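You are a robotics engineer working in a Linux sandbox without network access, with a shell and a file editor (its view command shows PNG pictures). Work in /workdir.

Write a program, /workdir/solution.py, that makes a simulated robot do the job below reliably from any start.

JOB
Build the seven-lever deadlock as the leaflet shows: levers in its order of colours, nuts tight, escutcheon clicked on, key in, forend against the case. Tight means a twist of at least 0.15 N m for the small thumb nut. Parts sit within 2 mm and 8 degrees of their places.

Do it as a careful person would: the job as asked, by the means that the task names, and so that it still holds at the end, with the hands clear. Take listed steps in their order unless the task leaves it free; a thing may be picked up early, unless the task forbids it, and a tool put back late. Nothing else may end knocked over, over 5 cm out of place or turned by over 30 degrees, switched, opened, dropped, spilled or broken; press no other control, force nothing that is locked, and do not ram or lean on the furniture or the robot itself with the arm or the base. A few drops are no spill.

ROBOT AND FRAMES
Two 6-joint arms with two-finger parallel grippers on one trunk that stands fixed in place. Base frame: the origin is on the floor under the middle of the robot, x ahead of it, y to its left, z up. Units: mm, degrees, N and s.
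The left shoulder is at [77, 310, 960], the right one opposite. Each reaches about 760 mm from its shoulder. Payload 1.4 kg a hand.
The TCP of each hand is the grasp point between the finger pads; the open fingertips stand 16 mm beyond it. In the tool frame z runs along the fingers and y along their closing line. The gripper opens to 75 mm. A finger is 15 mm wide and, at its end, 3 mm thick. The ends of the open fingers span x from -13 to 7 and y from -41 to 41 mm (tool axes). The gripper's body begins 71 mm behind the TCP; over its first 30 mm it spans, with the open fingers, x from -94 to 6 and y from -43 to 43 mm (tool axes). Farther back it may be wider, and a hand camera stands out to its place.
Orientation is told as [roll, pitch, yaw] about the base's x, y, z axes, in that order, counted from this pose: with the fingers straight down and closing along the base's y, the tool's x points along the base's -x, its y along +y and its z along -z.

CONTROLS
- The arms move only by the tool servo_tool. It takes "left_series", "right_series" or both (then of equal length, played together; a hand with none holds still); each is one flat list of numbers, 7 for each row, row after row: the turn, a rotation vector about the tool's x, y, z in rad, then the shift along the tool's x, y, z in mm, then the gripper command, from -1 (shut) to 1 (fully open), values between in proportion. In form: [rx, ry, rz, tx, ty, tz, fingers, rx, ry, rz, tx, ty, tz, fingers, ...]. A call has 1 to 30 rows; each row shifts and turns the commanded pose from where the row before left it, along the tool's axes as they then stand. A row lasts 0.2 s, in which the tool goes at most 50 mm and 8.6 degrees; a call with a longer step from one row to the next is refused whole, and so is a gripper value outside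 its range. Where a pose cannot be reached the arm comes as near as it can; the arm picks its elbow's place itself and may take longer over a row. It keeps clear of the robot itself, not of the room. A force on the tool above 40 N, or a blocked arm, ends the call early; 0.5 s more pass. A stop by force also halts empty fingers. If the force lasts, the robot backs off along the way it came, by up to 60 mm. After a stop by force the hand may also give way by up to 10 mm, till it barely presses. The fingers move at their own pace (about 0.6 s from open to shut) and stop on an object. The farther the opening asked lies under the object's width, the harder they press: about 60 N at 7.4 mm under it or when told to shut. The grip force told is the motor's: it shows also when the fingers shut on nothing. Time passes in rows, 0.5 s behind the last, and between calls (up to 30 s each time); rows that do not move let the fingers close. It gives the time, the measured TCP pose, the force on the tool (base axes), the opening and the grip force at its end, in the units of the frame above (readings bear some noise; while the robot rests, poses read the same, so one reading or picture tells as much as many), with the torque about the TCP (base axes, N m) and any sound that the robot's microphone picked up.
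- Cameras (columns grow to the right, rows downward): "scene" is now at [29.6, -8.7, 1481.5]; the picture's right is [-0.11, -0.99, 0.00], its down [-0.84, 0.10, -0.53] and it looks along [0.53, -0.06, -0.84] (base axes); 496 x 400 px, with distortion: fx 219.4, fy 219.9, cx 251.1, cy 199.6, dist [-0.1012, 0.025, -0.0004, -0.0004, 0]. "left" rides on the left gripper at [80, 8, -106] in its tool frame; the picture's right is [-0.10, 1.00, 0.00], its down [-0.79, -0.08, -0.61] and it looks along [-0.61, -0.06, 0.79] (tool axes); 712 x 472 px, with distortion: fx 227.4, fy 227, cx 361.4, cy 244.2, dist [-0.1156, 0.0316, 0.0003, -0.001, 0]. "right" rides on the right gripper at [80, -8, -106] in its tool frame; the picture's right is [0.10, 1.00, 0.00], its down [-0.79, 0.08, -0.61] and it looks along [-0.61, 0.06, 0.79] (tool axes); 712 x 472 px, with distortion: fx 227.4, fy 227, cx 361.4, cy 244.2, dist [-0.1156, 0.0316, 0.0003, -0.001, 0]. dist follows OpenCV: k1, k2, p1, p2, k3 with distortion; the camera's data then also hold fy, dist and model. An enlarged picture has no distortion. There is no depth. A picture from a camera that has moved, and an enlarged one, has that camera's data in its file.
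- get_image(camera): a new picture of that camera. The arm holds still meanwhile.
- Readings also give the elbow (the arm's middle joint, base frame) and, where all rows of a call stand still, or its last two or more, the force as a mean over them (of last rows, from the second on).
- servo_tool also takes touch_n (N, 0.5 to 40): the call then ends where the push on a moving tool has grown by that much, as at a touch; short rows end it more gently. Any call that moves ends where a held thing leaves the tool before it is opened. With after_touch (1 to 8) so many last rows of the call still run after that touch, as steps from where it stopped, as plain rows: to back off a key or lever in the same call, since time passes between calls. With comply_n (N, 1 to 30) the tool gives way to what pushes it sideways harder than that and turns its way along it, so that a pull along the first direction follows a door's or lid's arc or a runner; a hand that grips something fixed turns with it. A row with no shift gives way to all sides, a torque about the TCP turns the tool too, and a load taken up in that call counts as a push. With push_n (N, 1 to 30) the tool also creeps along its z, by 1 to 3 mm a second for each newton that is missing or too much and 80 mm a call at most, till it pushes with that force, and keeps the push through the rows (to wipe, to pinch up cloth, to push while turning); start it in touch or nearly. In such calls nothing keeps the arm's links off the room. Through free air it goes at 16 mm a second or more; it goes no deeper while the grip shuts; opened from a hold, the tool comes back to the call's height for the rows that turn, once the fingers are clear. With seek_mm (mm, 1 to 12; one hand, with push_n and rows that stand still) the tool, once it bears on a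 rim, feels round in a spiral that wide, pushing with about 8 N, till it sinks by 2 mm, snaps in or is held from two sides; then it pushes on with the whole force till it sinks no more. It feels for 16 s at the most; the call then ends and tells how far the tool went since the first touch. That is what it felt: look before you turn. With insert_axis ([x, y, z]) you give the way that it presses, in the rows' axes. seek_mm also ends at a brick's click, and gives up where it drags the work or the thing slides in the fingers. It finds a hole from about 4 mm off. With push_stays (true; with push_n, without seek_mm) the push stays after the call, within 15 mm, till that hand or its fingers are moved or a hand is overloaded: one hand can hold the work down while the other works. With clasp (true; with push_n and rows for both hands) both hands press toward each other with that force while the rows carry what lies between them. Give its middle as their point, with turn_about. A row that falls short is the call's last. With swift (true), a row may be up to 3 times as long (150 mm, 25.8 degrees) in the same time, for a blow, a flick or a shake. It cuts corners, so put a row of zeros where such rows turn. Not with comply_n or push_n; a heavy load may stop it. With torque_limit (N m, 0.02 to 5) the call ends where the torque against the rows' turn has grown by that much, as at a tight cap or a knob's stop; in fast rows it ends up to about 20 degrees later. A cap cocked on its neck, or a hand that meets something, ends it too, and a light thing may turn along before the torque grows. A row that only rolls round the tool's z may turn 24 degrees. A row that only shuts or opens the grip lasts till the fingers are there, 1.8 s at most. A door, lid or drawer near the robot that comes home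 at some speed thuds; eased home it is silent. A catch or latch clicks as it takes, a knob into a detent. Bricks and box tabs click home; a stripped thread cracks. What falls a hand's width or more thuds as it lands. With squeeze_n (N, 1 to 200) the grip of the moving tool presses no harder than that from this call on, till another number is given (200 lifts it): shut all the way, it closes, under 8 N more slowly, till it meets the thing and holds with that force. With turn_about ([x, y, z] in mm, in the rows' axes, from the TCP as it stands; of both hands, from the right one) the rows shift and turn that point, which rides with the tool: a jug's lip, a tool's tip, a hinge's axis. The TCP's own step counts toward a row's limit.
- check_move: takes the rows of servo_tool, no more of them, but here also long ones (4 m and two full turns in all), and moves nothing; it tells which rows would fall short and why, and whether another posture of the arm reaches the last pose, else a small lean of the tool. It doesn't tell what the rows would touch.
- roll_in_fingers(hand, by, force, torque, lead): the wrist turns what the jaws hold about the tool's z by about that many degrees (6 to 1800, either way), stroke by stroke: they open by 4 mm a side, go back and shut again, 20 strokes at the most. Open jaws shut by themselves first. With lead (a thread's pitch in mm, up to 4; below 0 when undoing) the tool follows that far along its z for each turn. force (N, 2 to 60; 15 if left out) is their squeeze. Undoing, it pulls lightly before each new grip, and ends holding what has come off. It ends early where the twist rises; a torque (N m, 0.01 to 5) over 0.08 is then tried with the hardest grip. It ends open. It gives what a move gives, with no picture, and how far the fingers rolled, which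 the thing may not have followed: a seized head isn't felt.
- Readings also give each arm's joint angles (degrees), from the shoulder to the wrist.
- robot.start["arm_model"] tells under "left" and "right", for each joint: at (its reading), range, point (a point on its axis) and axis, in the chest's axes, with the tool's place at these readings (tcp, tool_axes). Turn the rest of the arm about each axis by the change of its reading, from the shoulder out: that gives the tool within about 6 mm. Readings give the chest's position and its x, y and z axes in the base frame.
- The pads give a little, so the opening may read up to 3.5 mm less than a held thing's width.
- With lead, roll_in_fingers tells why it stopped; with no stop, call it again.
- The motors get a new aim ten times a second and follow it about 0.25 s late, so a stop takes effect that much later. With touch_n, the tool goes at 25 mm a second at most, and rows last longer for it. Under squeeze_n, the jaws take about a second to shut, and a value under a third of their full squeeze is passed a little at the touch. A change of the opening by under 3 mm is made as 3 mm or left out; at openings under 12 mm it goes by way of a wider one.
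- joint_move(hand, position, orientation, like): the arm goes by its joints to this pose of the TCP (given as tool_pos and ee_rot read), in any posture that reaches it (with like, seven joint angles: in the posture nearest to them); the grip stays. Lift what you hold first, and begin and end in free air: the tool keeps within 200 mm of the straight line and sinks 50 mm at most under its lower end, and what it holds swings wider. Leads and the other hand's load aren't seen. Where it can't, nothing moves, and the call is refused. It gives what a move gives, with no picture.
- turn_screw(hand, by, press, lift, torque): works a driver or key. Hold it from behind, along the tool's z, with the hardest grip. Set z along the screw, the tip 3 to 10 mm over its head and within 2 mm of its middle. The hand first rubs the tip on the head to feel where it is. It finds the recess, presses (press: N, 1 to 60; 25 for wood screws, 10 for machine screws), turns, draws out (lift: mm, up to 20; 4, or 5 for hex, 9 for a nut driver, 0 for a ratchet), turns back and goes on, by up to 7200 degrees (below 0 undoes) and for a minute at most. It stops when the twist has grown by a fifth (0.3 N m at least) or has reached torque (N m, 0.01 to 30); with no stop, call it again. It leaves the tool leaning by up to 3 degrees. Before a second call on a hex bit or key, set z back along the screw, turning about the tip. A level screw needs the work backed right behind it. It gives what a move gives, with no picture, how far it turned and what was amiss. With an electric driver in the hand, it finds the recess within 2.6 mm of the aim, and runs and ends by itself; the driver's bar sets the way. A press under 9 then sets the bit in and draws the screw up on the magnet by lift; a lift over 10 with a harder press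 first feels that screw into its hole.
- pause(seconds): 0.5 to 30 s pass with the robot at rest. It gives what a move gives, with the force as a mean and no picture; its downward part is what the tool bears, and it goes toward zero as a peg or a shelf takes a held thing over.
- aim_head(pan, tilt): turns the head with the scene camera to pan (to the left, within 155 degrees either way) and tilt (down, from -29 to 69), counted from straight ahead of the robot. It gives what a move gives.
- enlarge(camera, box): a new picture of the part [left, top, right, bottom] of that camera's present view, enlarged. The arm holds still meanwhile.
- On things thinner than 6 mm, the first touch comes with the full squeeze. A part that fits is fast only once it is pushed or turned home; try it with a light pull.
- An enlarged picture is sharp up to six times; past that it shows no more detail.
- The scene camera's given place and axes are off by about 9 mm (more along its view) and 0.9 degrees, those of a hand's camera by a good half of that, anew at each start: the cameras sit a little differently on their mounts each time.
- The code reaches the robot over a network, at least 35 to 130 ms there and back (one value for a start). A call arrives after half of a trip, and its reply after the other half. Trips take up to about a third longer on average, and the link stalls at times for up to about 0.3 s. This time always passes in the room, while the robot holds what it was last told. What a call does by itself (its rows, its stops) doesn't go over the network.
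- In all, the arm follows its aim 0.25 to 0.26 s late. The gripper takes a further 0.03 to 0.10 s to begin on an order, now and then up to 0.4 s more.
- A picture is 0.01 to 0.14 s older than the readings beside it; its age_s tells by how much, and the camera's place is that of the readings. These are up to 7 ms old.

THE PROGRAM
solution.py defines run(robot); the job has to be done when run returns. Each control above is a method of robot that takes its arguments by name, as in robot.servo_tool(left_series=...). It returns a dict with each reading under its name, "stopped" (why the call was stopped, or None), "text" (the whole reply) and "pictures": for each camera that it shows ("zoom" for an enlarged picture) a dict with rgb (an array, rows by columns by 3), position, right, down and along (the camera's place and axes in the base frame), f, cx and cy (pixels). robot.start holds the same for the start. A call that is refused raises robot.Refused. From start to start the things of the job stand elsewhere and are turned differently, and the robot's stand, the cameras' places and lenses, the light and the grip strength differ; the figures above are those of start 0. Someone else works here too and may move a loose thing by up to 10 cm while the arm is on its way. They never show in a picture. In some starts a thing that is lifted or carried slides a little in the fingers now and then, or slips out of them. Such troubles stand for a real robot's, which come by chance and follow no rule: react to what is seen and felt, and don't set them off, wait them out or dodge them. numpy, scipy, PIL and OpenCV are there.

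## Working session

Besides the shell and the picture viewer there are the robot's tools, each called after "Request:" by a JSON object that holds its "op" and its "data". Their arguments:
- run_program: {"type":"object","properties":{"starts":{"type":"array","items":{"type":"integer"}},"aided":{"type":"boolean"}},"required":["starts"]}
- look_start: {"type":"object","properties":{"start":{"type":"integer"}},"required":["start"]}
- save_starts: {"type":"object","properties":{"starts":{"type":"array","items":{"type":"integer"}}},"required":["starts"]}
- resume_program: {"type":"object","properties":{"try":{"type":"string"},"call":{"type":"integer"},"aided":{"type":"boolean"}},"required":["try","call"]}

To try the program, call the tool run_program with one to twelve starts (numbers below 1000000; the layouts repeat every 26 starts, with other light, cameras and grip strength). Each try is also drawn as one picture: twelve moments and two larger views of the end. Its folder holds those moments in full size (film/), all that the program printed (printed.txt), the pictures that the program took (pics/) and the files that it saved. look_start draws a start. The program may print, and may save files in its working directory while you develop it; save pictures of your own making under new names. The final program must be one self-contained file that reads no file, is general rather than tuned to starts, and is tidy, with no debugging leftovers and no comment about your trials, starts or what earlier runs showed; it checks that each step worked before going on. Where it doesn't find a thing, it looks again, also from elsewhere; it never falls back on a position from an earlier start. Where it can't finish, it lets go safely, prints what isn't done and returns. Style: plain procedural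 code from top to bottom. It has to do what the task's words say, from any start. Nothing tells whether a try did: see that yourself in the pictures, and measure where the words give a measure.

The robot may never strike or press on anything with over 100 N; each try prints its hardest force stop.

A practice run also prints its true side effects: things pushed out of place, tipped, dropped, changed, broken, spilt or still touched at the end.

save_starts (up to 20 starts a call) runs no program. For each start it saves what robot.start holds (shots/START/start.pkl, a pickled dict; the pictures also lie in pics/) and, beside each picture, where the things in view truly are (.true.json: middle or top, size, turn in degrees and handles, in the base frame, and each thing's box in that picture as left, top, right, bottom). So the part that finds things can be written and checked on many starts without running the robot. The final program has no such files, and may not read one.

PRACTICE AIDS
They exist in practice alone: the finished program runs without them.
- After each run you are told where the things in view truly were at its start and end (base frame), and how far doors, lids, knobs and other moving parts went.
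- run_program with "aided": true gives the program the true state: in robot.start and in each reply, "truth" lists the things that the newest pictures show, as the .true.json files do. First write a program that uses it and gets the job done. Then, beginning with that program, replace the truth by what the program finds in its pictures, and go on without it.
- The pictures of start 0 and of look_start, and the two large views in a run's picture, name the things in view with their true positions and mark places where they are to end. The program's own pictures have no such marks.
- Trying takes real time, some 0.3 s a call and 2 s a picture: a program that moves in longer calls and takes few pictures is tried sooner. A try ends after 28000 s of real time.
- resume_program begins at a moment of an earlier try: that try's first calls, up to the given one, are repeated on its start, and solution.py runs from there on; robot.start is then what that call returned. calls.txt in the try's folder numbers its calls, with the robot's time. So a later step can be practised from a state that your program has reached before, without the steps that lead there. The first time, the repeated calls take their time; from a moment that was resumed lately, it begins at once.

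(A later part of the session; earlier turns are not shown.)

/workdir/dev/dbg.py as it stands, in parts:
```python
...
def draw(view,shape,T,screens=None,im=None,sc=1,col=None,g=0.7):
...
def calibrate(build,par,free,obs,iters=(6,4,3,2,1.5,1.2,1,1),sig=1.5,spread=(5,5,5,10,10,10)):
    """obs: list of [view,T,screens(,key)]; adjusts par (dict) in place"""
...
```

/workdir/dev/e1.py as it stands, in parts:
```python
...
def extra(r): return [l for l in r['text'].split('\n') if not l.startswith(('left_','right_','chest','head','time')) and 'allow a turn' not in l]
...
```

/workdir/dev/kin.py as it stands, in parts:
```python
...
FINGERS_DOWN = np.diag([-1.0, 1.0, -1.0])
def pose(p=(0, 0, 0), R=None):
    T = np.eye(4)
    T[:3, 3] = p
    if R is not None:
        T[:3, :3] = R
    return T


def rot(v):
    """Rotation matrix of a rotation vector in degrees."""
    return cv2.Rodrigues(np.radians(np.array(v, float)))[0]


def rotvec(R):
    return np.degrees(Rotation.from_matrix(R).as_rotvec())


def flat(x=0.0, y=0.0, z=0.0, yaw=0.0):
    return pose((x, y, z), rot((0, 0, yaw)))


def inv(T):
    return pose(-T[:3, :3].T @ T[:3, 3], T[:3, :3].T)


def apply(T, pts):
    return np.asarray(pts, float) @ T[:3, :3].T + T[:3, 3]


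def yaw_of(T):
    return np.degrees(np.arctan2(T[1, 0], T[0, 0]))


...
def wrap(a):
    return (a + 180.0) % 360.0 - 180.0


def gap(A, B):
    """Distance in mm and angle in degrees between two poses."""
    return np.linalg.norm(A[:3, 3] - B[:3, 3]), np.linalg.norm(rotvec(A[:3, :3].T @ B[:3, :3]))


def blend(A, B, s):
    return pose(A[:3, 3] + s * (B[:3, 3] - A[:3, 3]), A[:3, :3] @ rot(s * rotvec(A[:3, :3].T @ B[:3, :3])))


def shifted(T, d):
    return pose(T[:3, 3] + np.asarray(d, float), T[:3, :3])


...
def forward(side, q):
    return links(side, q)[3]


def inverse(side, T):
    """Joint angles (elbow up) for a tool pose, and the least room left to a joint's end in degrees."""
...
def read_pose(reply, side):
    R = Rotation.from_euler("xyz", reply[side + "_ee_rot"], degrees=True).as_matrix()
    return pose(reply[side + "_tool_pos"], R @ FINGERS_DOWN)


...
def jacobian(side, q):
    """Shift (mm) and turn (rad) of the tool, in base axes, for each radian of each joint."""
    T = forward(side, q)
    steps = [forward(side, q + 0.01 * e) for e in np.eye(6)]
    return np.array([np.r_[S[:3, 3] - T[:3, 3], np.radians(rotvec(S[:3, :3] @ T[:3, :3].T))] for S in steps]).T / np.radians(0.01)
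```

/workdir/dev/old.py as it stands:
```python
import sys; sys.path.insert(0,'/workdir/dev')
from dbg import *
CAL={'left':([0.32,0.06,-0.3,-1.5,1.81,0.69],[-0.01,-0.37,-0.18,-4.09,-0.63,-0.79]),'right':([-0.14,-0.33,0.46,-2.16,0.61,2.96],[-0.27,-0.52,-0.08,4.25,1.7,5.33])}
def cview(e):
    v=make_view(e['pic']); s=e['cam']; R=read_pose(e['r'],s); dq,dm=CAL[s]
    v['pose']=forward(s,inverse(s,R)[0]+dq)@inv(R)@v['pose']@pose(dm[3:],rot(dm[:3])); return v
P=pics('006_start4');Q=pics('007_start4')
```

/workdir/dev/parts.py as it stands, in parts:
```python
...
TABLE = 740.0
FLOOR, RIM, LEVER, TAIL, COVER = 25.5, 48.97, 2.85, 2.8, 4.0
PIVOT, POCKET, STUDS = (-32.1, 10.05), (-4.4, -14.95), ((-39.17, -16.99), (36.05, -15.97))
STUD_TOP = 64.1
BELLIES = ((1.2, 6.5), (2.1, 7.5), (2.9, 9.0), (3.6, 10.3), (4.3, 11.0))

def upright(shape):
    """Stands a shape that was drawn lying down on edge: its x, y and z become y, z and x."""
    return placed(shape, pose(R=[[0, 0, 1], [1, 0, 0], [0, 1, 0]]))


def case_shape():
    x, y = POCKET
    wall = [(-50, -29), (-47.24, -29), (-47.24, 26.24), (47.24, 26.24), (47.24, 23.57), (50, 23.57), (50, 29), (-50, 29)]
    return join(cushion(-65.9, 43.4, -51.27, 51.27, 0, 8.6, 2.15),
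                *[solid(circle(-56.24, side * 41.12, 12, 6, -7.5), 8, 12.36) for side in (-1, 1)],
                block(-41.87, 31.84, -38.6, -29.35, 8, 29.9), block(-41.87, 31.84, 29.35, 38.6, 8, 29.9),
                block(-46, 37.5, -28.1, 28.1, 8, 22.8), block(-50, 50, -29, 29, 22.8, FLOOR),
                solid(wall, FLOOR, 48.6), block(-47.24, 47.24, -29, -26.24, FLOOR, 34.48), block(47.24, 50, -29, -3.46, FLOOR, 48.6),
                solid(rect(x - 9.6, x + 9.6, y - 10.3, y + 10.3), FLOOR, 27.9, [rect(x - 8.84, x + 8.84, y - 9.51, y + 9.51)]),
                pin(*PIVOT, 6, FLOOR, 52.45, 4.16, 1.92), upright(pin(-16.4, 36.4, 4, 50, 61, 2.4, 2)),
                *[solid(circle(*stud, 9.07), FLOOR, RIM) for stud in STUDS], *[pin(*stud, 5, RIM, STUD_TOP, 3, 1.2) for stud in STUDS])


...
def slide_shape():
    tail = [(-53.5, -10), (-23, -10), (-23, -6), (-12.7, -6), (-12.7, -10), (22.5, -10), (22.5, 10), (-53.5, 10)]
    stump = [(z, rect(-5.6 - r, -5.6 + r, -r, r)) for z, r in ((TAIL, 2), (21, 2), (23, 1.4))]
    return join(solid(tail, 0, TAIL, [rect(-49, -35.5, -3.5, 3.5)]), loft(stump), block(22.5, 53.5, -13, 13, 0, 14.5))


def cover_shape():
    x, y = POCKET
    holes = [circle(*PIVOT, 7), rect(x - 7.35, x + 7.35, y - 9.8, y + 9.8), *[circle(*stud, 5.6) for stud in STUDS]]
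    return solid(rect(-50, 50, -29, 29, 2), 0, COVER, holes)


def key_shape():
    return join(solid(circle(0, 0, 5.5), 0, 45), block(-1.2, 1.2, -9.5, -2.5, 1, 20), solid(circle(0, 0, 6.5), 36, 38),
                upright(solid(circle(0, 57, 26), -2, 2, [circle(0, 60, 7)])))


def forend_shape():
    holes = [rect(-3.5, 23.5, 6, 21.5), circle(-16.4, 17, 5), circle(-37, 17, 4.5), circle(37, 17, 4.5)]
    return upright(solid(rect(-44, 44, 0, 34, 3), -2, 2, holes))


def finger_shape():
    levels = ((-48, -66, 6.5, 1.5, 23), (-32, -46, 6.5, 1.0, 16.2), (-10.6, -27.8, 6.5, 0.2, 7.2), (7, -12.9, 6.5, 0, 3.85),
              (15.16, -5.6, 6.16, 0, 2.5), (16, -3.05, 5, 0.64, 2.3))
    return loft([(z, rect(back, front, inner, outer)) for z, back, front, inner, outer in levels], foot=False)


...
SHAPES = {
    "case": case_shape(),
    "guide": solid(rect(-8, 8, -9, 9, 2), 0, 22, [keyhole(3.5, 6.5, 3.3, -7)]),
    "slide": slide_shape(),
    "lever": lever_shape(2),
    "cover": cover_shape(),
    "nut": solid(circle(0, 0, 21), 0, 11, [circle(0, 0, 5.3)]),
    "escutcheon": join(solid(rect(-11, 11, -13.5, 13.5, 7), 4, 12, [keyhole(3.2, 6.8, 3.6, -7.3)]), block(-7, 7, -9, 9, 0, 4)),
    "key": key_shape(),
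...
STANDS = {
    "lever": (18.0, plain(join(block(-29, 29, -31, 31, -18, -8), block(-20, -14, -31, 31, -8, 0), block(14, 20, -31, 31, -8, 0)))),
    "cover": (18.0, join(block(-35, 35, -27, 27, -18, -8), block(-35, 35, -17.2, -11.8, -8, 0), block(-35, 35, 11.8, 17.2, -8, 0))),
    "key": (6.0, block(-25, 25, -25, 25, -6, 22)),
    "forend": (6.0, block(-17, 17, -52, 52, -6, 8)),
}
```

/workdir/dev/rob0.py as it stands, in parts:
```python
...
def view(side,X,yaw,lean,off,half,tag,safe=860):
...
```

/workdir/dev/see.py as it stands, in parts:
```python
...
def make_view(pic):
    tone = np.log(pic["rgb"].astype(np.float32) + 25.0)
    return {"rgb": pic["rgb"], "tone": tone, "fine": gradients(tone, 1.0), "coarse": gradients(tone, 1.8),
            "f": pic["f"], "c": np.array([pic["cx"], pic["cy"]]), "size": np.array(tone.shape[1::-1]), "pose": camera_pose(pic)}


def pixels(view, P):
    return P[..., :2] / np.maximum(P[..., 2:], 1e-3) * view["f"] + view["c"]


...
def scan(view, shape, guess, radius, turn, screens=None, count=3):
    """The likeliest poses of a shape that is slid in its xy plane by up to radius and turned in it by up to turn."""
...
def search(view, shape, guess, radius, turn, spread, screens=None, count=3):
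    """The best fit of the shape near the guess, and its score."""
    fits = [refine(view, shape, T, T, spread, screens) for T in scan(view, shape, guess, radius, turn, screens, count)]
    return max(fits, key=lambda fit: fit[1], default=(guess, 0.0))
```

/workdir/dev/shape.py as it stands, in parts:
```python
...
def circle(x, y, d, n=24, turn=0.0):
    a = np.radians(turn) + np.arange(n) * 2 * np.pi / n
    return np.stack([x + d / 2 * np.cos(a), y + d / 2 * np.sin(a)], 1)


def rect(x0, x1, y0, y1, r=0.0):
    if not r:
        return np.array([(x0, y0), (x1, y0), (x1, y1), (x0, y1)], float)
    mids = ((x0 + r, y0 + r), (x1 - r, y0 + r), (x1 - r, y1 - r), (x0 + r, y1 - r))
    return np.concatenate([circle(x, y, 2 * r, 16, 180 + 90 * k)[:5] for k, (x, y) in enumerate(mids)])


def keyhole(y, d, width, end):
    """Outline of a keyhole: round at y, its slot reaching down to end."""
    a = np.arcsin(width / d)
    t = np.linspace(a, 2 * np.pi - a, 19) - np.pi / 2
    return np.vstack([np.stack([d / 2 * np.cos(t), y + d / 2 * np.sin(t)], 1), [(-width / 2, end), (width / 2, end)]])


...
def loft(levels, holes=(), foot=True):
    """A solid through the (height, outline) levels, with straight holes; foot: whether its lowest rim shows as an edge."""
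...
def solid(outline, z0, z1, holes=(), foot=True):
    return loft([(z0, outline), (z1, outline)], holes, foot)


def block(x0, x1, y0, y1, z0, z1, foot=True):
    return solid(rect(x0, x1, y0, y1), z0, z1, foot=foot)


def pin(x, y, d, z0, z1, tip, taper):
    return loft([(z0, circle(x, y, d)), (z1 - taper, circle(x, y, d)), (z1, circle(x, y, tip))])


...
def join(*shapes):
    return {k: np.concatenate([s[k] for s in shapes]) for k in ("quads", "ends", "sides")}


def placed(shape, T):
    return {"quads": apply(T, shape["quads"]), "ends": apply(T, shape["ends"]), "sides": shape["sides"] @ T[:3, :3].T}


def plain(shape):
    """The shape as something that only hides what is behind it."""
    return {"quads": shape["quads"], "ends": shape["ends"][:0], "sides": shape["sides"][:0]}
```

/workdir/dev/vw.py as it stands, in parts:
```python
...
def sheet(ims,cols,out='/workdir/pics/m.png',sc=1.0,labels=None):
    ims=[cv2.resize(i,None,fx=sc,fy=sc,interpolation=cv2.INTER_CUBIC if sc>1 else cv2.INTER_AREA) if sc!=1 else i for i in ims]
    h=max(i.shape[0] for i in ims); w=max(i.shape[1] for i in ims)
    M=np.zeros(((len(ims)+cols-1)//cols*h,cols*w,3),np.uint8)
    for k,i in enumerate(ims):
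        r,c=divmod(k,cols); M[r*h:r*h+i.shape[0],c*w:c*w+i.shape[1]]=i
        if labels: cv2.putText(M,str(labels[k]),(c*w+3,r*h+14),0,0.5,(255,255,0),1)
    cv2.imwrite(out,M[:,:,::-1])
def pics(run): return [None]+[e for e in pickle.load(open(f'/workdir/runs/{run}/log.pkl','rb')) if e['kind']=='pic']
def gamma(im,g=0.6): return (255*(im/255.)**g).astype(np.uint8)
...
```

View /workdir/pics/m.png

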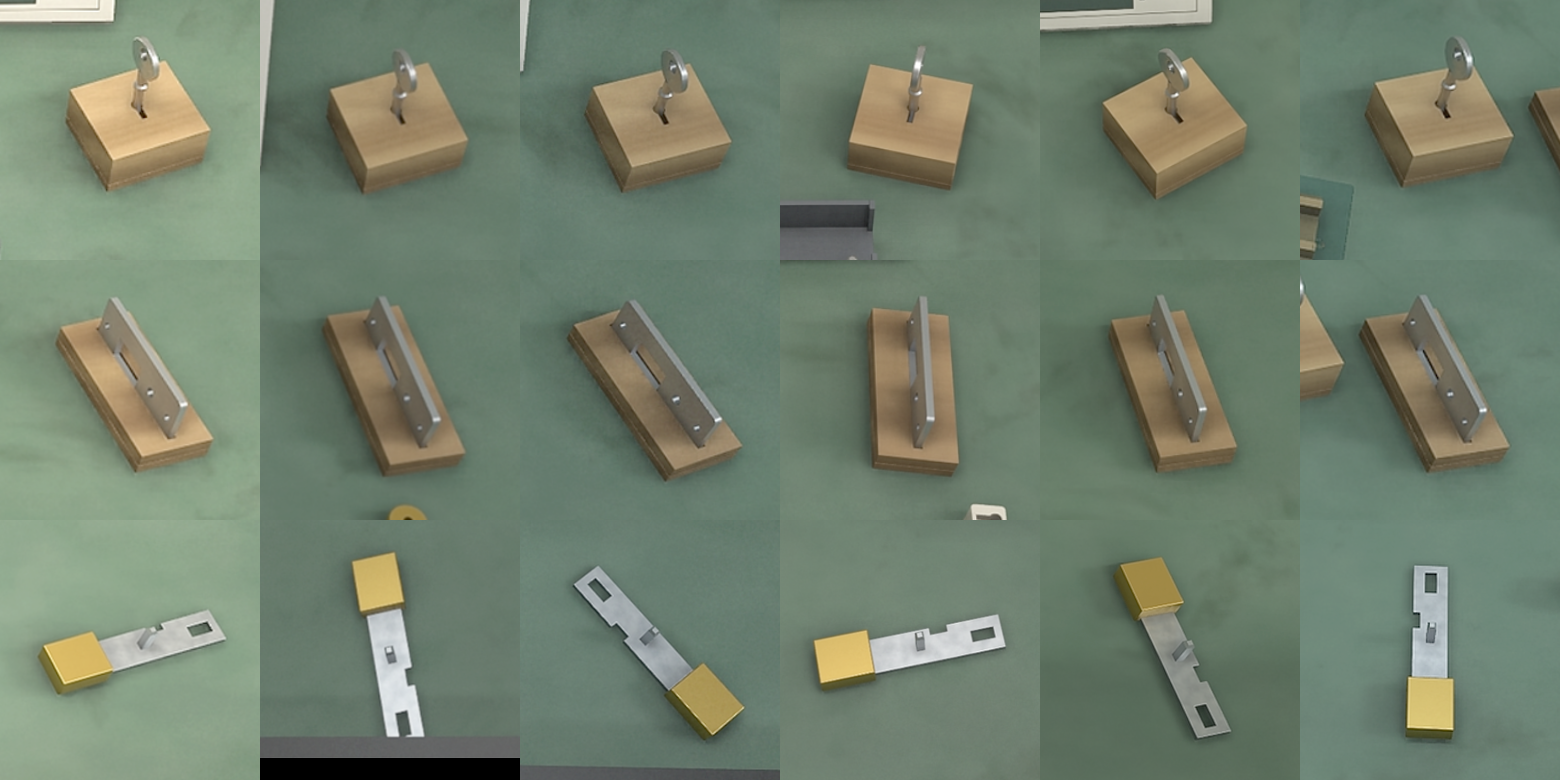

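```bash
cd /workdir/dev; cat > m2.py <<'E'
from old import *
from parts import *
import pickle
CR=pickle.load(open('crops.pkl','rb'))
def G(p): return type('P',(),p)
def key(p):
    g=G(p); return join(solid(circle(0,0,g.d),0,46),solid(circle(0,0,g.cd),g.c0,g.c1),upright(solid(circle(0,g.bz,g.bd),-g.t,g.t,[circle(0,g.hz,g.hd)])),
      block(g.x0,g.x1,g.y0,g.y1,-6,g.h))
def forend(p):
    g=G(p); holes=[rect(g.w0,g.w1,g.wz0,g.wz1),circle(g.dy,g.dz,g.dd),circle(-g.sy,g.sz,g.sd),circle(g.sy,g.sz,g.sd)]
    return join(upright(solid(rect(-44,44,0,34,g.r),-g.t,g.t,holes)),block(-g.x,g.x,-g.y,g.y,-6,g.h))
def slide(p):
    g=G(p); tail=[(-53.5,-g.w),(g.n0,-g.w),(g.n0,g.ny),(g.n1,g.ny),(g.n1,-g.w),(g.h0,-g.w),(g.h0,g.w),(-53.5,g.w)]
    stump=[(z,rect(g.sx-a,g.sx+a,-b,b)) for z,a,b in ((g.t,g.a,g.b),(g.sz,g.a,g.b),(g.top,g.a1,g.b1))]
    return join(solid(tail,0,g.t,[rect(g.s0,g.s1,-g.sw,g.sw)]),loft(stump),block(g.h0,53.5,-g.hw,g.hw,0,g.hz))
def nut(p):
    g=G(p); return join(loft([(g.z,circle(0,0,g.d1,48)),(11,circle(0,0,g.d,48))],[circle(0,0,g.hd)]),solid(circle(0,0,12),0,4))
def esc(p):
    g=G(p); return solid(rect(-g.a,g.a,-g.b,g.b,g.r),g.z,12,[keyhole(g.ky,g.kd,g.kw,g.ke)])
def cover(p):
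    g=G(p); x,y=g.x,g.y
    return solid(rect(-50,50,-29,29,g.r),0,g.t,[circle(g.vx,g.vy,g.vd),rect(x-g.a,x+g.a,y-g.b,y+g.b),circle(g.lx,g.ly,g.d),circle(g.rx,g.ry,g.d)])
J={'key':(key,dict(d=5.5,cd=6.5,c0=36,c1=38,bz=57,bd=26,t=2,hz=60,hd=7,x0=-28,x1=28,y0=-31,y1=25,h=24),'deadlock key',(33,34,35),(538,-81,746,-104)),
'forend':(forend,dict(w0=-3.5,w1=23.5,wz0=6,wz1=21.5,dy=-16.4,dz=17,dd=5,sy=37,sz=17,sd=4.5,r=3,t=2,x=22,y=54,h=8),'deadlock forend',(36,37,38),(547,-292,746,-98)),
'slide':(slide,dict(w=10,n0=-23,n1=-12.7,ny=-6,h0=22.5,sx=-5.6,t=2.8,a=2,b=2,sz=21,top=23,a1=1.4,b1=1.4,s0=-49,s1=-35.5,sw=3.5,hw=13,hz=14.5),'deadlock slide',(18,19),(294,26,740,102)),
'nut':(nut,dict(z=4,d=20.4,d1=21,hd=5.3),'small thumb nut',(27,28),(262,-148,740,0)),
'esc':(esc,dict(a=11,b=13.5,r=7,z=4,ky=3.2,kd=6.8,kw=3.6,ke=-7.3),'keyhole escutcheon',(30,31,32),(373,-308,740,-67)),
'cover':(cover,dict(r=2,t=4,vx=-32.1,vy=10,vd=7,x=-4.4,y=-15,a=7.35,b=9.8,lx=-39.2,ly=-17,rx=36,ry=-16,d=5.6),'deadlock cover',(24,25,26),(344,-174,758,-121))}
ims=[]
for k in sys.argv[1:]:
    b,par,name,ids,w=J[k]; print(k)
    obs=[[v,T,None] for v,T in CR[name][:8]]
    if k in('key','forend'): calibrate(b,par,list(par),obs,iters=(6,6,4,4,3,2,1.5,1),sig=2.5,spread=(.2,.2,.5,.4,.4,.3))
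    for i in ids:
        v=cview(P[i]); obs.append([v,search(v,b(par),inv(v['pose'])@flat(w[0]+7,*w[1:]),8,1,(.5,.5,1,5,5,.7))[0],None])
    sh=calibrate(b,par,list(par),obs,iters=(6,6,4,4,3,2,1.5,1,1),spread=(.4,.4,1,1.5,1.5,.6))
    ims+=[draw(v,sh,T) for v,T,_ in obs[8:]]
sheet(ims,4,sc=0.56)
E
python3 m2.py key forend slide nut esc cover
```

```text
key
0.84 0.82 0.83 0.85 0.87 0.85 0.83 0.88 
d=6.18(0.3), cd=7.97(0.5), c0=38.46(0.6), c1=38.62(0.6), bz=58.08(0.3), bd=24.09(0.3), t=1.76, hz=62.55(0.6), hd=8.05(0.8), x0=-30.00, x1=30.09(0.2), y0=-31.32(0.2), y1=24.78(0.2), h=21.58(0.2)
0.85 0.81 0.82 0.86 0.86 0.86 0.83 0.87 0.81 0.7 0.8 
d=5.52, cd=7.90, c0=38.82(0.3), c1=38.83(0.2), bz=58.36(0.2), bd=23.88, t=1.85, hz=62.64(0.2), hd=7.61(0.2), x0=-29.95, x1=30.12, y0=-31.48, y1=24.52, h=21.65(0.2)
forend
0.84 0.85 0.85 0.88 0.86 0.8 0.85 0.9 
w0=-3.73(0.5), w1=23.53(0.4), wz0=6.00(2.5), wz1=21.57(0.5), dy=-16.46(0.8), dz=17.44(0.7), dd=6.06(1.0), sy=37.88(0.6), sz=17.07(0.5), sd=5.16(0.8), r=3.58(0.8), t=2.10, x=21.98, y=52.07, h=7.73
0.84 0.85 0.84 0.88 0.87 0.81 0.86 0.91 0.86 0.91 0.93 
w0=-3.52(0.2), w1=23.53(0.2), wz0=6.00(1.5), wz1=21.54(0.2), dy=-17.02(0.2), dz=17.10(0.2), dd=6.27(0.3), sy=37.03(0.2), sz=17.06(0.2), sd=4.76(0.3), r=2.93(0.3), t=2.03, x=21.97, y=52.06, h=7.75
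slide
0.8 0.83 0.81 0.8 0.74 0.87 0.83 0.84 0.81 0.75 
w=10.04, n0=-22.64(0.2), n1=-12.48(0.2), ny=-5.89, h0=22.66, sx=-5.66, t=2.07(0.2), a=2.45, b=2.45, sz=20.30(0.5), top=22.11(0.3), a1=1.43, b1=1.38, s0=-49.03(0.2), s1=-35.56, sw=3.56, hw=12.69, hz=12.46(0.2)
nut
0.8 0.83 0.75 0.81 0.84 0.85 0.74 0.89 0.98 0.76 
z=2.75(0.2), d=19.94, d1=20.33, hd=5.44
esc
0.9 0.78 0.83 0.9 0.87 0.86 0.79 0.86 0.76 0.84 0.72 
a=10.80, b=13.32, r=6.70, z=4.00, ky=3.41, kd=6.56, kw=3.31, ke=-7.21
cover
0.64 0.54 0.59 0.52 0.56 0.63 0.56 0.62 0.85 0.73 0.69 
r=1.99(0.2), t=3.90, vx=-31.92, vy=9.60(0.2), vd=6.45(0.2), x=-4.02, y=-14.97, a=7.34, b=9.85, lx=-38.99, ly=-16.98, rx=36.08, ry=-15.95, d=5.79
```

View /workdir/pics/m.png

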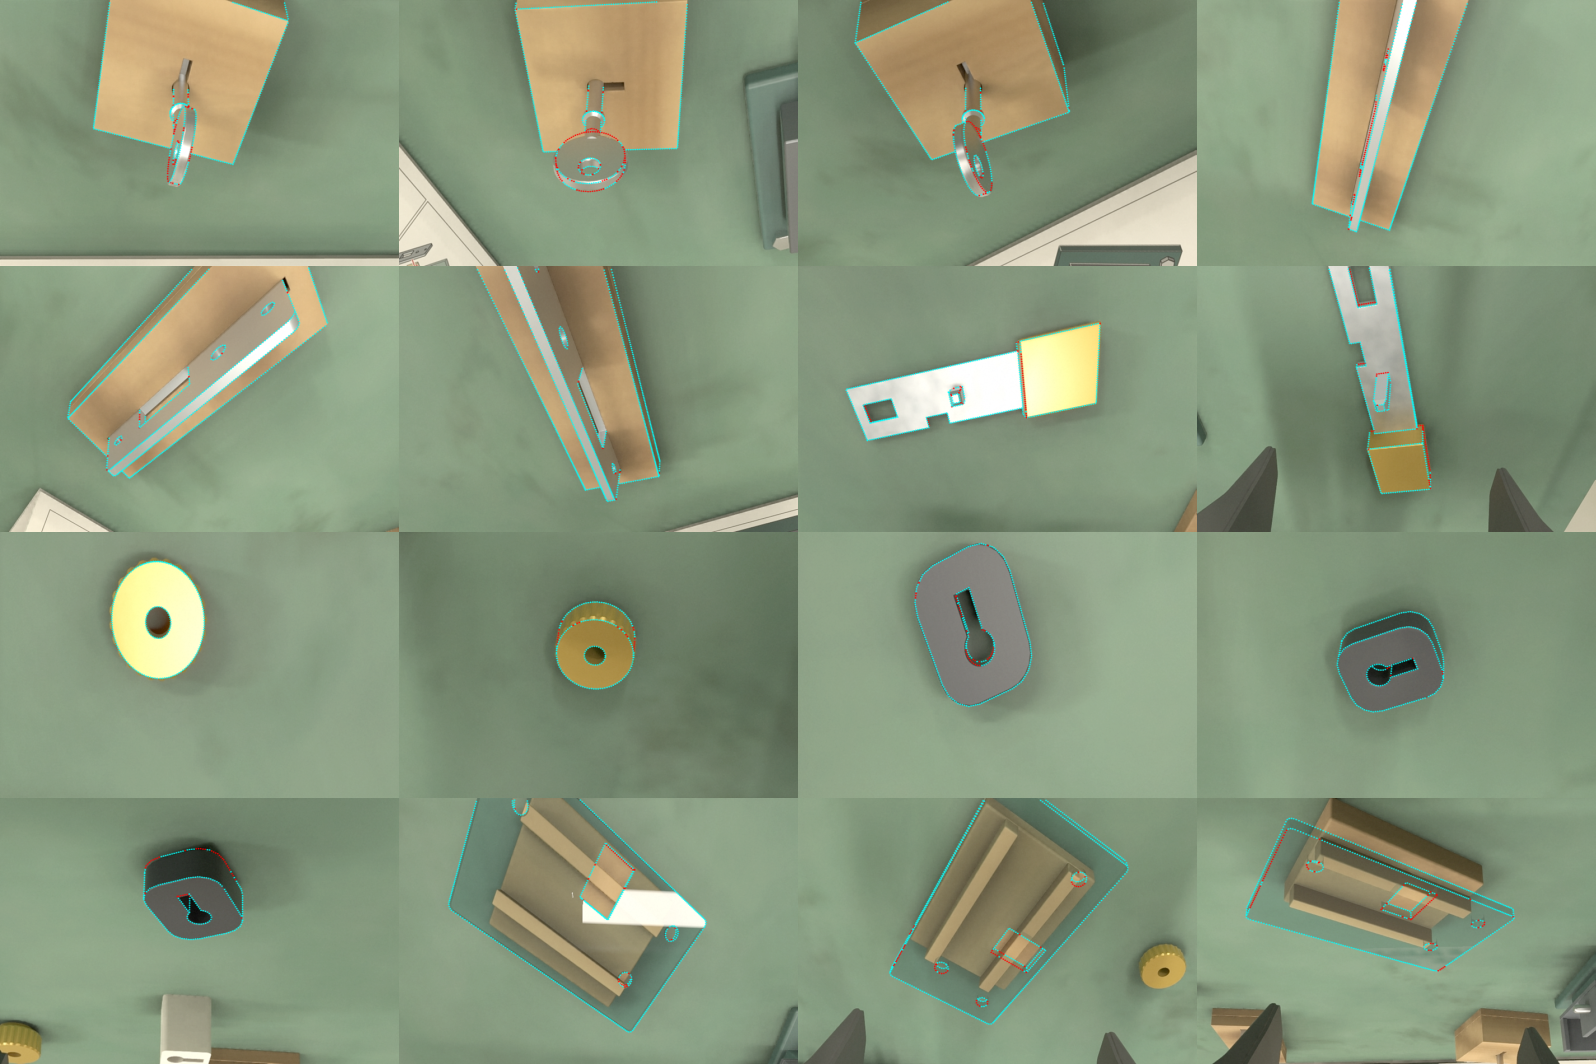

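```bash
cd /workdir/dev; python3 - <<'E'
s=open('parts.py').read()
s=s.replace("25.5, 48.97, 2.85, 2.8, 4.0","25.5, 48.97, 2.9, 2.1, 3.95")
s=s.replace("(-32.1, 10.05), (-4.4, -14.95), ((-39.17, -16.99), (36.05, -15.97))","(-32.0, 10.0), (-4.0, -15.0), ((-39.0, -17.0), (36.0, -16.0))")
s=s.replace("upright(pin(-16.4, 36.4, 4, 50, 61, 2.4, 2))","upright(pin(-17, 36.4, 4.5, 50, 61, 2.4, 2))")
s=s.replace("(-23, -10), (-23, -6), (-12.7, -6), (-12.7, -10), (22.5, -10), (22.5, 10)","(-22.6, -10), (-22.6, -5.9), (-12.5, -5.9), (-12.5, -10), (22.6, -10), (22.6, 10)")
s=s.replace("((TAIL, 2), (21, 2), (23, 1.4))","((TAIL, 2.45), (20.6, 2.45), (22.4, 1.4))").replace("block(22.5, 53.5, -13, 13, 0, 14.5)","block(22.6, 53.5, -12.8, 12.8, 0, 12.7)")
s=s.replace("circle(*PIVOT, 7)","circle(*PIVOT, 6.6)").replace("circle(*stud, 5.6)","circle(*stud, 5.8)")
s=s.replace("""    return join(solid(circle(0, 0, 5.5), 0, 45), block(-1.2, 1.2, -9.5, -2.5, 1, 20), solid(circle(0, 0, 6.5), 36, 38),
                upright(solid(circle(0, 57, 26), -2, 2, [circle(0, 60, 7)])))""","""    bow = circle(0, 0, 2, 32) * (12.8, 11) + (0, 59)
    return join(solid(circle(0, 0, 5.5), 0, 48), block(-1.2, 1.2, -9.5, -2.5, 1, 20), solid(circle(0, 0, 7.9), 38, 39.5),
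                upright(solid(bow, -1.85, 1.85, [circle(0, 62.6, 7.6)])))""")
s=s.replace("[rect(-3.5, 23.5, 6, 21.5), circle(-16.4, 17, 5), circle(-37, 17, 4.5), circle(37, 17, 4.5)]","[rect(-3.5, 23.5, 6, 21.5), circle(-17, 17, 6.2), circle(-37, 17, 4.8), circle(37, 17, 4.8)]")
s=s.replace('solid(circle(0, 0, 21), 0, 11, [circle(0, 0, 5.3)])','join(loft([(2.75, circle(0, 0, 20.3, 48)), (11, circle(0, 0, 19.95, 48))], [circle(0, 0, 5.4)]), solid(circle(0, 0, 12), 0, 2.75))')
s=s.replace("solid(rect(-11, 11, -13.5, 13.5, 7), 4, 12, [keyhole(3.2, 6.8, 3.6, -7.3)])","solid(rect(-10.8, 10.8, -13.3, 13.3, 6.7), 4, 12, [keyhole(3.4, 6.55, 3.3, -7.2)])")
s=s.replace("block(-25, 25, -25, 25, -6, 22)","block(-30, 30, -31.5, 24.5, -6, 21.7)").replace("block(-17, 17, -52, 52, -6, 8)","block(-22, 22, -52, 52, -6, 7.8)")
open('parts.py','w').write(s)
E
cat > m3.py <<'E'
from old import *
from parts import *
E=pics('005_start4'); v=make_view(E[17]['pic']); C=v['pose'].copy(); C[:3,3]+=(-5,0,3)
from scipy.optimize import least_squares
uv=np.array([(391,244),(441,964),(419,329),(586,328),(751,327),(918,326),(1081,325),(1243,324),(460,946),(603,945),(751,943),(1042,939),(434,553),(752,551),(1066,548),(447,757),(752,757),(1053,752)])/2.6-.3
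def pts(x):
    m,c,b,r,H=x[4:9]; P=[(0,H),(0,0)]+[(m+c*k,b+3*r) for k in range(6)]+[(m+c*k,b) for k in(0,1,2,4)]+[(m+c*k,b+2*r) for k in(0,2,4)]+[(m+c*k,b+r) for k in(0,2,4)]
    T=flat(x[0],x[1],740,x[2])@pose(R=rot((90-x[3],0,0))); return apply(T,np.c_[P,np.zeros(len(P))])
x=least_squares(lambda x:(pixels(v,apply(inv(C),pts(x)))-uv).ravel(),[640,100,-90,15,8,60,8,80,280]); print(x.x,abs(x.fun).max())
sheet([gamma(pics(f'005_start{n}')[1]['pic']['rgb'][:260,60:460],.8) for n in (0,2,3,4,5,6,7,8)],4)
E
python3 m3.py
```

```text
[633.55 130.42 -89.4   32.12   9.21  66.66   8.64  86.3  298.73] 0.9413230556261851
```

View /workdir/pics/m.png

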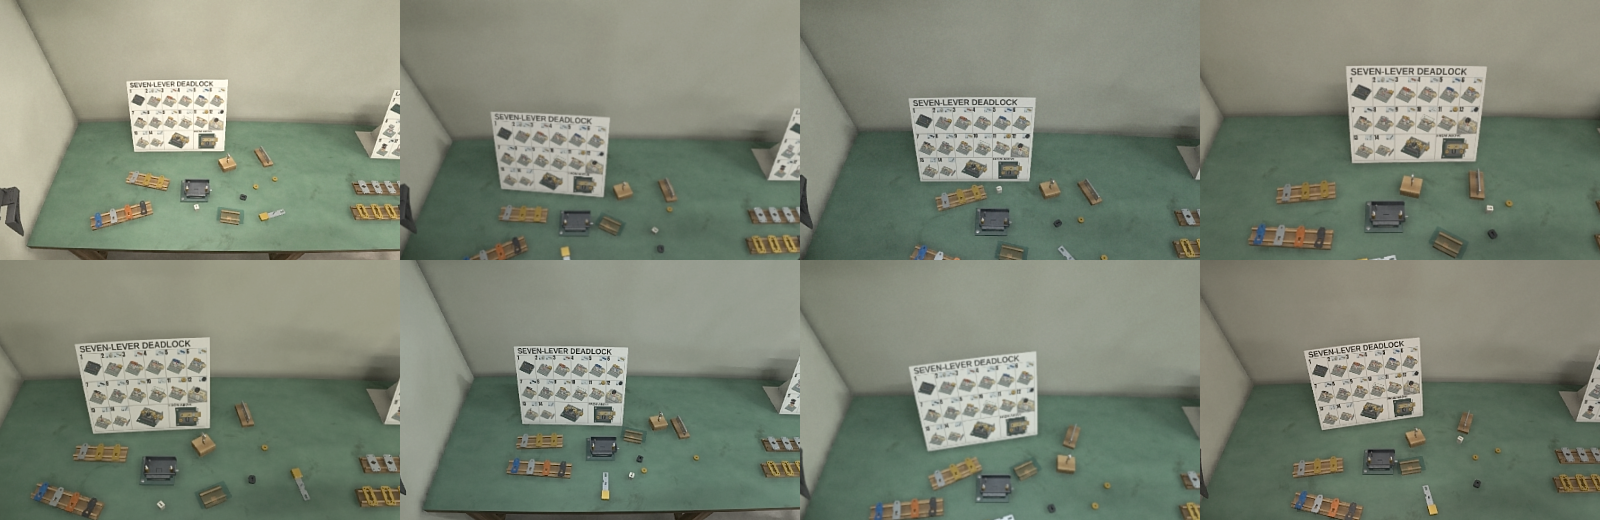

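```bash
cd /workdir/dev; python3 - <<'E'
s=open('parts.py').read()
s=s.replace('''def finger_shape():''','''def leaflet_shape(height):
    """The leaflet's board, as far up as height, with the lines between its panels."""
    xs, ys = PANEL_X + PANEL_W * np.arange(7), PANEL_Y + PANEL_H * np.arange(4)
    lines = [[(xs[0], y), (xs[-1], y)] for y in ys if y < height]
    lines += [[(x, ys[k in (3, 5)].item()), (x, min(ys[-1], height))] for k, x in enumerate(xs) if ys[int(k in (3, 5))] < height]
    lines += [[(-210, 0), (210, 0)], [(-210, 0), (-210, height)], [(210, 0), (210, height)]] + [[(-210, 297), (210, 297)]] * (height == 297)
    strips = [np.c_[rect(-210, 210, y, y + 9), np.full(4, -0.5)] for y in range(0, height, 9)]
    sheet = {"quads": np.array(strips), "ends": np.pad(np.array(lines, float), ((0, 0), (0, 0), (0, 1))),
             "sides": np.tile([(0, 0, 1.0), (0, 0, -1.0)], (len(lines), 1, 1))}
    return placed(sheet, SHEET)


def finger_shape():'''.replace("ys[k in (3, 5)].item()","ys[int(k in (3, 5))]"))
s=s.replace("BELLIES =","SHEET = pose(R=rot((58, 0, 0)))\nPANEL_X, PANEL_Y, PANEL_W, PANEL_H = -200.7, 8.6, 66.9, 86.0\nBELLIES =")
s=s.replace('''    "case": case_shape(),''','''    "case": case_shape(),\n    "leaflet": leaflet_shape(297),''')
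s+='''# Flat outlines by which each kind is searched for on the whole top.
MARKS = {
    "case": solid(rect(-65.9, 43.4, -51.27, 51.27, 2), 7, 7.5),
    "leaflet": leaflet_shape(18),
    "guide": solid(rect(-8, 8, -9, 9, 2), 21.5, 22, [keyhole(3.5, 6.5, 3.3, -7)]),
    "slide": solid(rect(-53.5, 22.6, -10, 10), 1.5, TAIL, [rect(-49, -35.5, -3.5, 3.5)]),
    "lever": SHAPES["lever"],
    "cover": solid(rect(-50, 50, -29, 29, 2), 3, COVER),
    "nut": solid(circle(0, 0, 20), 10.5, 11, [circle(0, 0, 5.4)]),
    "escutcheon": solid(rect(-10.8, 10.8, -13.3, 13.3, 6.7), 11.5, 12, [keyhole(3.4, 6.55, 3.3, -7.2)]),
    "key": block(-30, 30, -31.5, 24.5, 21.2, 21.7),
    "forend": block(-22, 22, -52, 52, 7.3, 7.8),
}
# The plate that carries the arms, and the head's mast.
ROBOT = plain(join(block(-100, 168, -410, 410, 880, 893), block(-100, 70, -50, 50, 893, 1300)))
'''
open('parts.py','w').write(s)
E
cat > act.py <<'E'
from types import SimpleNamespace
from parts import *
from see import *

# ---------------------------------------------------------------- working the robot
STIFFNESS = np.array([80.0, 80, 80, 10, 10, 10])    # N m for each radian that a joint is off its aim
FRICTION = np.array([0.2, 0.45, 0.5, 0.3, 0.27, 0.35])    # degrees by which a joint trails its aim
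S = SimpleNamespace()    # all that is known: the last readings, the arms, the things


class Stuck(Exception):
    """The job cannot go on."""


def command(control, **args):
    reply = getattr(S.robot, control)(**args)
    S.now.update(reply)
    return reply


def read_joints(side):
    return inverse(side, read_pose(S.now, side))[0]


def joints(side):
    """The arm's true joint angles."""
    return read_joints(side) + S.arms[side].offset


def hand(side):
    return forward(side, joints(side))


def camera(side):
    return hand(side) @ S.arms[side].mount


def anchor(side):
    """Sets the arm's aim afresh, near where it is."""
    arm = S.arms[side]
    arm.aim = read_joints(side) + arm.bias
    T = forward(side, arm.aim)
    turn = Rotation.from_matrix(T[:3, :3] @ FINGERS_DOWN).as_euler("xyz", degrees=True)
    try:
        command("joint_move", hand=side, position=T[:3, 3].tolist(), orientation=turn.tolist(), like=S.now[side + "_joint angles"])
    except S.robot.Refused:
        arm.aim = read_joints(side)


def send(side, aims, **options):
    """Plays joint aims as rows; False where the arm was stopped or fell short."""
    arm = S.arms[side]
    rows, q, C = [], arm.aim, forward(side, arm.aim)
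    for aim in aims:
        mm, degrees = gap(C, forward(side, aim))
        n = int(max(mm / 40, degrees / 7.5)) + 1
        for k in range(n):
            T = forward(side, q + (aim - q) * (k + 1) / n)
            D, C = inv(C) @ T, T
            rows.append([*np.radians(rotvec(D[:3, :3])), *D[:3, 3], arm.opening / 37.5 - 1])
        q = aim
    for k in range(0, len(rows), 30):
        reply = command("servo_tool", **{side + "_series": np.ravel(rows[k:k + 30]).tolist()}, **options)
        if reply["stopped"] or "out of reach" in reply["text"]:
            arm.aim, arm.lost = read_joints(side), True
            return False
    arm.aim = q
    return True


def glide(side, goals, free=True, extra=0.0):
    """Leads the arm through true joint angles, aiming ahead of them by the joints' friction and sag, and by extra."""
    arm = S.arms[side]
    q, aims = joints(side), []
    for goal, more in zip(goals, np.broadcast_to(extra, (len(goals), 6))):
        arm.way = np.clip(arm.way + (goal - q) / 0.04, -1, 1)
        aims.append(goal - arm.offset + arm.bias + arm.way * FRICTION + more)
        q = goal
    done = send(side, aims)
    if done and free:
        arm.bias = np.clip(arm.bias + 0.6 * (q - joints(side)), -3, 3)
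    return done


def eased(n):
    return 0.5 - 0.5 * np.cos(np.pi * np.arange(1, n + 1) / n)


def line(side, A, B, pace):
    """Joint angles along a straight way, about pace mm a row."""
    mm, degrees = gap(A, B)
    return [inverse(side, blend(A, B, s))[0] for s in eased(int(max(mm / pace, degrees / 4)) + 2)]


def move(side, T, pace=8.0, within=None, free=True):
    """Moves the hand straight to T, and corrects till it is within so many mm."""
    for _ in range(5):
        if not glide(side, line(side, hand(side), T, pace), free):
            return False
        if within is None or gap(hand(side), T)[0] < within:
            break
    return True


def set_jaws(side, opening, squeeze=200.0):
    arm = S.arms[side]
    arm.opening = float(np.clip(opening, 0, 75))
    send(side, [arm.aim], squeeze_n=squeeze)
    return S.now[side + "_opening"]


def load_angles(side, force, point=None):
    """How far the joints' aims must lie beyond them for the hand to press with that force (N) at that point."""
    T = hand(side)
    moment = np.zeros(3) if point is None else np.cross(point - T[:3, 3], force)
    return np.degrees(jacobian(side, joints(side)).T @ np.r_[force, moment] / 1000 / STIFFNESS)


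def lens_pixels(name, P):
    """Where points (camera frame) lie in a camera's plain picture."""
    lens = S.lenses[name]
    xy = np.clip(P[:, :2] / np.maximum(P[:, 2:], 10), -2, 2)
    r2 = (xy ** 2).sum(1, keepdims=True)
    return xy * (1 + lens["dist"][0] * r2 + lens["dist"][1] * r2 ** 2) * lens["f"] + (lens["cx"], lens["cy"])


def enlarge(name, low, high):
    """An enlarged picture that holds the pixels from low to high."""
    size = S.lenses[name]["size"]
    half = size * np.clip(((high - low) / size).max(), 1 / 6, 1) / 2
    mid = np.clip((low + high) / 2, half, size - half)
    return command("enlarge", camera=name, box=[int(v) for v in (*(mid - half), *(mid + half))])["pictures"]["zoom"]


def eye(name):
    """The true pose of a camera."""
    return S.head if name == "scene" else camera(name)


def look(name, points):
    """An enlarged view round the points (base frame)."""
    uv = lens_pixels(name, apply(inv(eye(name)), points))
    uv = np.clip(uv, 0, S.lenses[name]["size"])
    return {**make_view(enlarge(name, uv.min(0), uv.max(0))), "pose": eye(name), "name": name}


def corners(shape, T, margin=0.0):
    low, high = shape["quads"].min((0, 1)) - margin, shape["quads"].max((0, 1)) + margin
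    return apply(T, [np.where([k & 1, k & 2, k & 4], high, low) for k in range(8)])
E
cat > look.py <<'E'
from scipy.optimize import least_squares, linear_sum_assignment
from act import *

# ---------------------------------------------------------------- finding things
# A thing has a kind, a pose, a shape, and a stand (a shape in its frame) while it rests on one.
TOP = flat(500, -10, TABLE)
TOP_HALF = (330, 570)
KIT = {"leaflet": 1, "case": 1, "key": 1, "forend": 1, "cover": 1, "slide": 1, "lever": 7, "guide": 1, "escutcheon": 1, "nut": 2}


def stitch(pics, f):
    """Joins enlarged pictures of one camera into one."""
    low = np.min([-np.array([p["cx"], p["cy"]]) / p["f"] for p in pics], 0) * f
    high = np.max([(np.array(p["rgb"].shape[1::-1]) - (p["cx"], p["cy"])) / p["f"] for p in pics], 0) * f
    size = tuple(int(n) for n in high - low)
    total, weight = np.zeros((*size[::-1], 3), np.float32), np.full(size[::-1], 1e-6, np.float32)
    for p in pics:
        k = f / p["f"]
        M = np.array([[k, 0, -k * p["cx"] - low[0]], [0, k, -k * p["cy"] - low[1]]])
        fade = np.outer(*[np.minimum(np.arange(n), np.arange(n)[::-1]).clip(0, 20) for n in p["rgb"].shape[:2]])
        fade = cv2.warpAffine(fade.astype(np.float32), M, size)
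        total += fade[..., None] * cv2.warpAffine(p["rgb"], M, size, flags=cv2.INTER_CUBIC)
        weight += fade
    return {**pics[0], "rgb": (total / weight[..., None]).astype(np.uint8), "f": f, "cx": -low[0], "cy": -low[1]}


def top_view():
    """The whole work top in one sharp view from the scene camera."""
    lens = S.lenses["scene"]
    rim = apply(TOP, [(x * TOP_HALF[0], y * TOP_HALF[1], z) for x in (-1, 1) for y in (-1, 0, 1) for z in (0, 40)])
    uv = np.clip(lens_pixels("scene", apply(inv(S.head), rim)), 0, lens["size"])
    tile = lens["size"] * max(lens["f"] / 1250, 1 / 6)
    low, high = uv.min(0), uv.max(0) - tile
    xs, ys = (np.linspace(a, b, int(np.ceil((b - a) / t / 0.92)) + 1) for a, b, t in zip(low, high, tile))
    pics = [enlarge("scene", np.array([x, y]), np.array([x, y]) + tile) for y in ys for x in xs]
    return {**make_view(stitch(pics, 1300.0)), "pose": S.head, "name": "scene"}


def body(thing):
    return thing.shape if thing.stand is None else join(thing.shape, thing.stand)


def lay_flat(view, thing, T, z):
    """The level pose at height z that shows in the view as T (camera frame) does."""
    W = view["pose"] @ T
    mid = corners(body(thing), np.eye(4)).mean(0)
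    origin, seen = view["pose"][:3, 3], apply(W, mid)
    level = flat(yaw=yaw_of(W))
    return shifted(level, origin + (seen - origin) * (z + mid[2] - origin[2]) / (seen[2] - origin[2]) - apply(level, mid))


def face_colour(view, T, spots):
    """The median log colour at spots of a face with pose T (camera frame)."""
    uv = np.clip(np.round(pixels(view, apply(T, spots))).astype(int), 0, view["size"] - 1)
    return np.log(np.median(view["rgb"][uv[:, 1], uv[:, 0]], 0) + 8.0)


def lever_colour(view, T):
    return face_colour(view, T, [(x, y, LEVER) for x in (-16, -12, -8, -4, 0, 24, 27) for y in (-5, -2, 2, 5)])


def colour_gaps(some, others):
    d = np.array(some)[:, None] - np.array(others)
    light = d.mean(2, keepdims=True)
    return ((d - light) ** 2).sum(2) + 0.2 * light[..., 0] ** 2


def overlap(a, b):
    """Whether two things would take the same room on the top."""
    hulls = [cv2.convexHull(corners(t.shape, t.pose)[:, :2].astype(np.float32)) for t in (a, b)]
    return cv2.intersectConvexConvex(*hulls)[0] > 0.25 * min(cv2.contourArea(h) for h in hulls)


def sightings(view, kind, on_stand, centre, half, count):
    """Things of a kind that may be in the view, within half of centre, each with its score."""
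    height, stand = STANDS[kind] if on_stand else (0.0, None)
    C = inv(view["pose"])
    yaw, turn = {"leaflet": (-90, 30), "case": (-90, 30), "nut": (0, 0)}.get(kind, (0, 180))
    mark = placed(MARKS[kind], flat(yaw=yaw))
    found = []
    for guess in scan(view, mark, C @ flat(*centre[:2], TABLE + height), half, turn, count=count):
        thing = SimpleNamespace(kind=kind, shape=SHAPES[kind], stand=stand, built=False)
        guess = guess @ flat(yaw=yaw)
        shape = SHAPES[kind] if kind == "cover" else body(thing)
        T, thing.score = search(view, shape, guess, 12 if kind == "leaflet" else 4, 0, (0.7, 0.7, 3, 5, 5, 6), apply(C, ROBOT["quads"]), 1)
        thing.seen, thing.pose = T, lay_flat(view, thing, T, TABLE + height)
        found.append(thing)
    return found
E
cat > s2.py <<'E'
from look import *
from dbg import *
import pickle,time
L=pickle.load(open('layouts.pkl','rb'))
NM={'slide':'deadlock slide','guide':'key guide','escutcheon':'keyhole escutcheon','lever':'deadlock lever','nut':'small thumb nut','cover':'deadlock cover','key':'deadlock key','forend':'deadlock forend'}
for n in map(int,sys.argv[1:]):
    E=pics(f'005_start{n}'); v=make_view(stitch([e['pic'] for e in E[1:] if e['tag']=='tile'],1300.)); im=None; print('start',n)
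    for k,c in KIT.items():
        t=time.time(); F=sorted(sightings(v,k,k in STANDS,TOP[:3,3],TOP_HALF,6+3*c),key=lambda t:-t.score); o=[]
        for f in F[:c+3]:
            tr=[t for t in L[n]['things'] if t['name']==NM.get(k) and np.linalg.norm(f.pose[:2,3]-t['centre'][:2])<30]
            tr.sort(key=lambda t:np.linalg.norm(f.pose[:2,3]-t['centre'][:2]))
            o.append(f"{f.score:.2f}"+('' if k not in NM else 'X' if not tr else '' if k=='nut' or abs(wrap(yaw_of(f.pose)-tr[0]['yaw']))<6 else 'r'))
        for f in F[:c]: im=draw(v,f.shape,f.seen,im=im)
        print(' ',k,round(time.time()-t,1),*o)
    sheet([im],1,sc=0.8)
E
python3 s2.py 2 7
```

```text
Traceback (most recent call last):
  File "/workdir/dev/s2.py", line 6, in <module>
    for n in map(int,sys.argv[1:]):
                     ^^^
NameError: name 'sys' is not defined. Did you forget to import 'sys'?
```

View /workdir/pics/m.png

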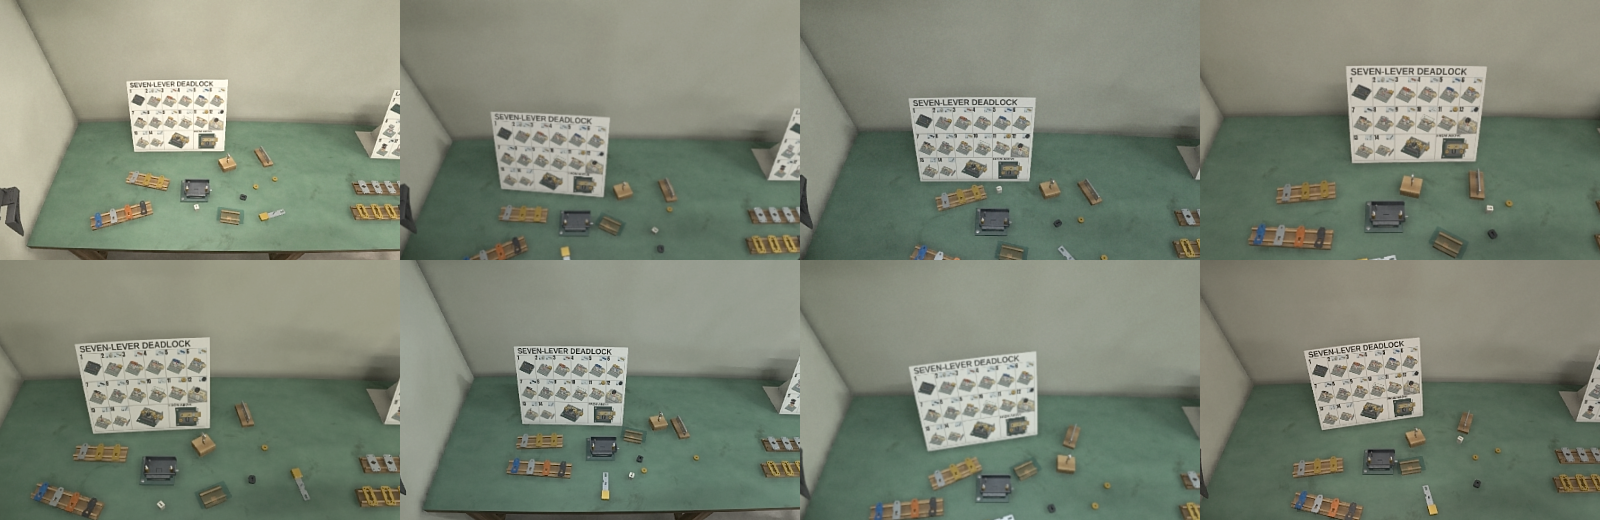

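```bash
cd /workdir/dev; sed -i 's/^import pickle,time/import pickle,time,sys/' s2.py; python3 s2.py 2 7
```

```text
start 2
  leaflet 1.3 0.67 0.67 0.66 0.63
  case 0.7 0.73 0.28 0.28 0.23
  key 0.6 0.81 0.69r 0.43r 0.34X
  forend 0.8 0.86 0.83r 0.25X 0.21X
  cover 0.8 0.54 0.51X 0.51X 0.46r
  slide 0.4 0.90 0.00X 0.00X 0.00X
  lever 0.6 0.70 0.67 0.67 0.65 0.64 0.64 0.58 0.45X 0.44X 0.44X
  guide 0.2 0.66r 0.61r 0.43X 0.39X
  escutcheon 0.2 0.62r 0.46X 0.46r 0.44X
  nut 0.2 0.83 0.76X 0.62X 0.51X 0.48X
start 7
  leaflet 1.5 0.03 0.03 0.03 0.03
  case 0.7 0.74 0.22 0.11 0.11
  key 0.5 0.82 0.69r 0.42r 0.39X
  forend 0.6 0.85r 0.84 0.68r 0.67
  cover 0.7 0.59 0.54r 0.47X 0.44X
  slide 0.5 0.82 0.42X 0.41X 0.37X
  lever 0.6 0.76 0.70 0.69 0.69 0.66 0.66 0.61 0.47X 0.42X 0.42X
  guide 0.2 0.74 0.73r 0.54X 0.50X
  escutcheon 0.2 0.78 0.70r 0.50X 0.47X
  nut 0.2 0.87 0.86 0.49X 0.47X 0.45X
```

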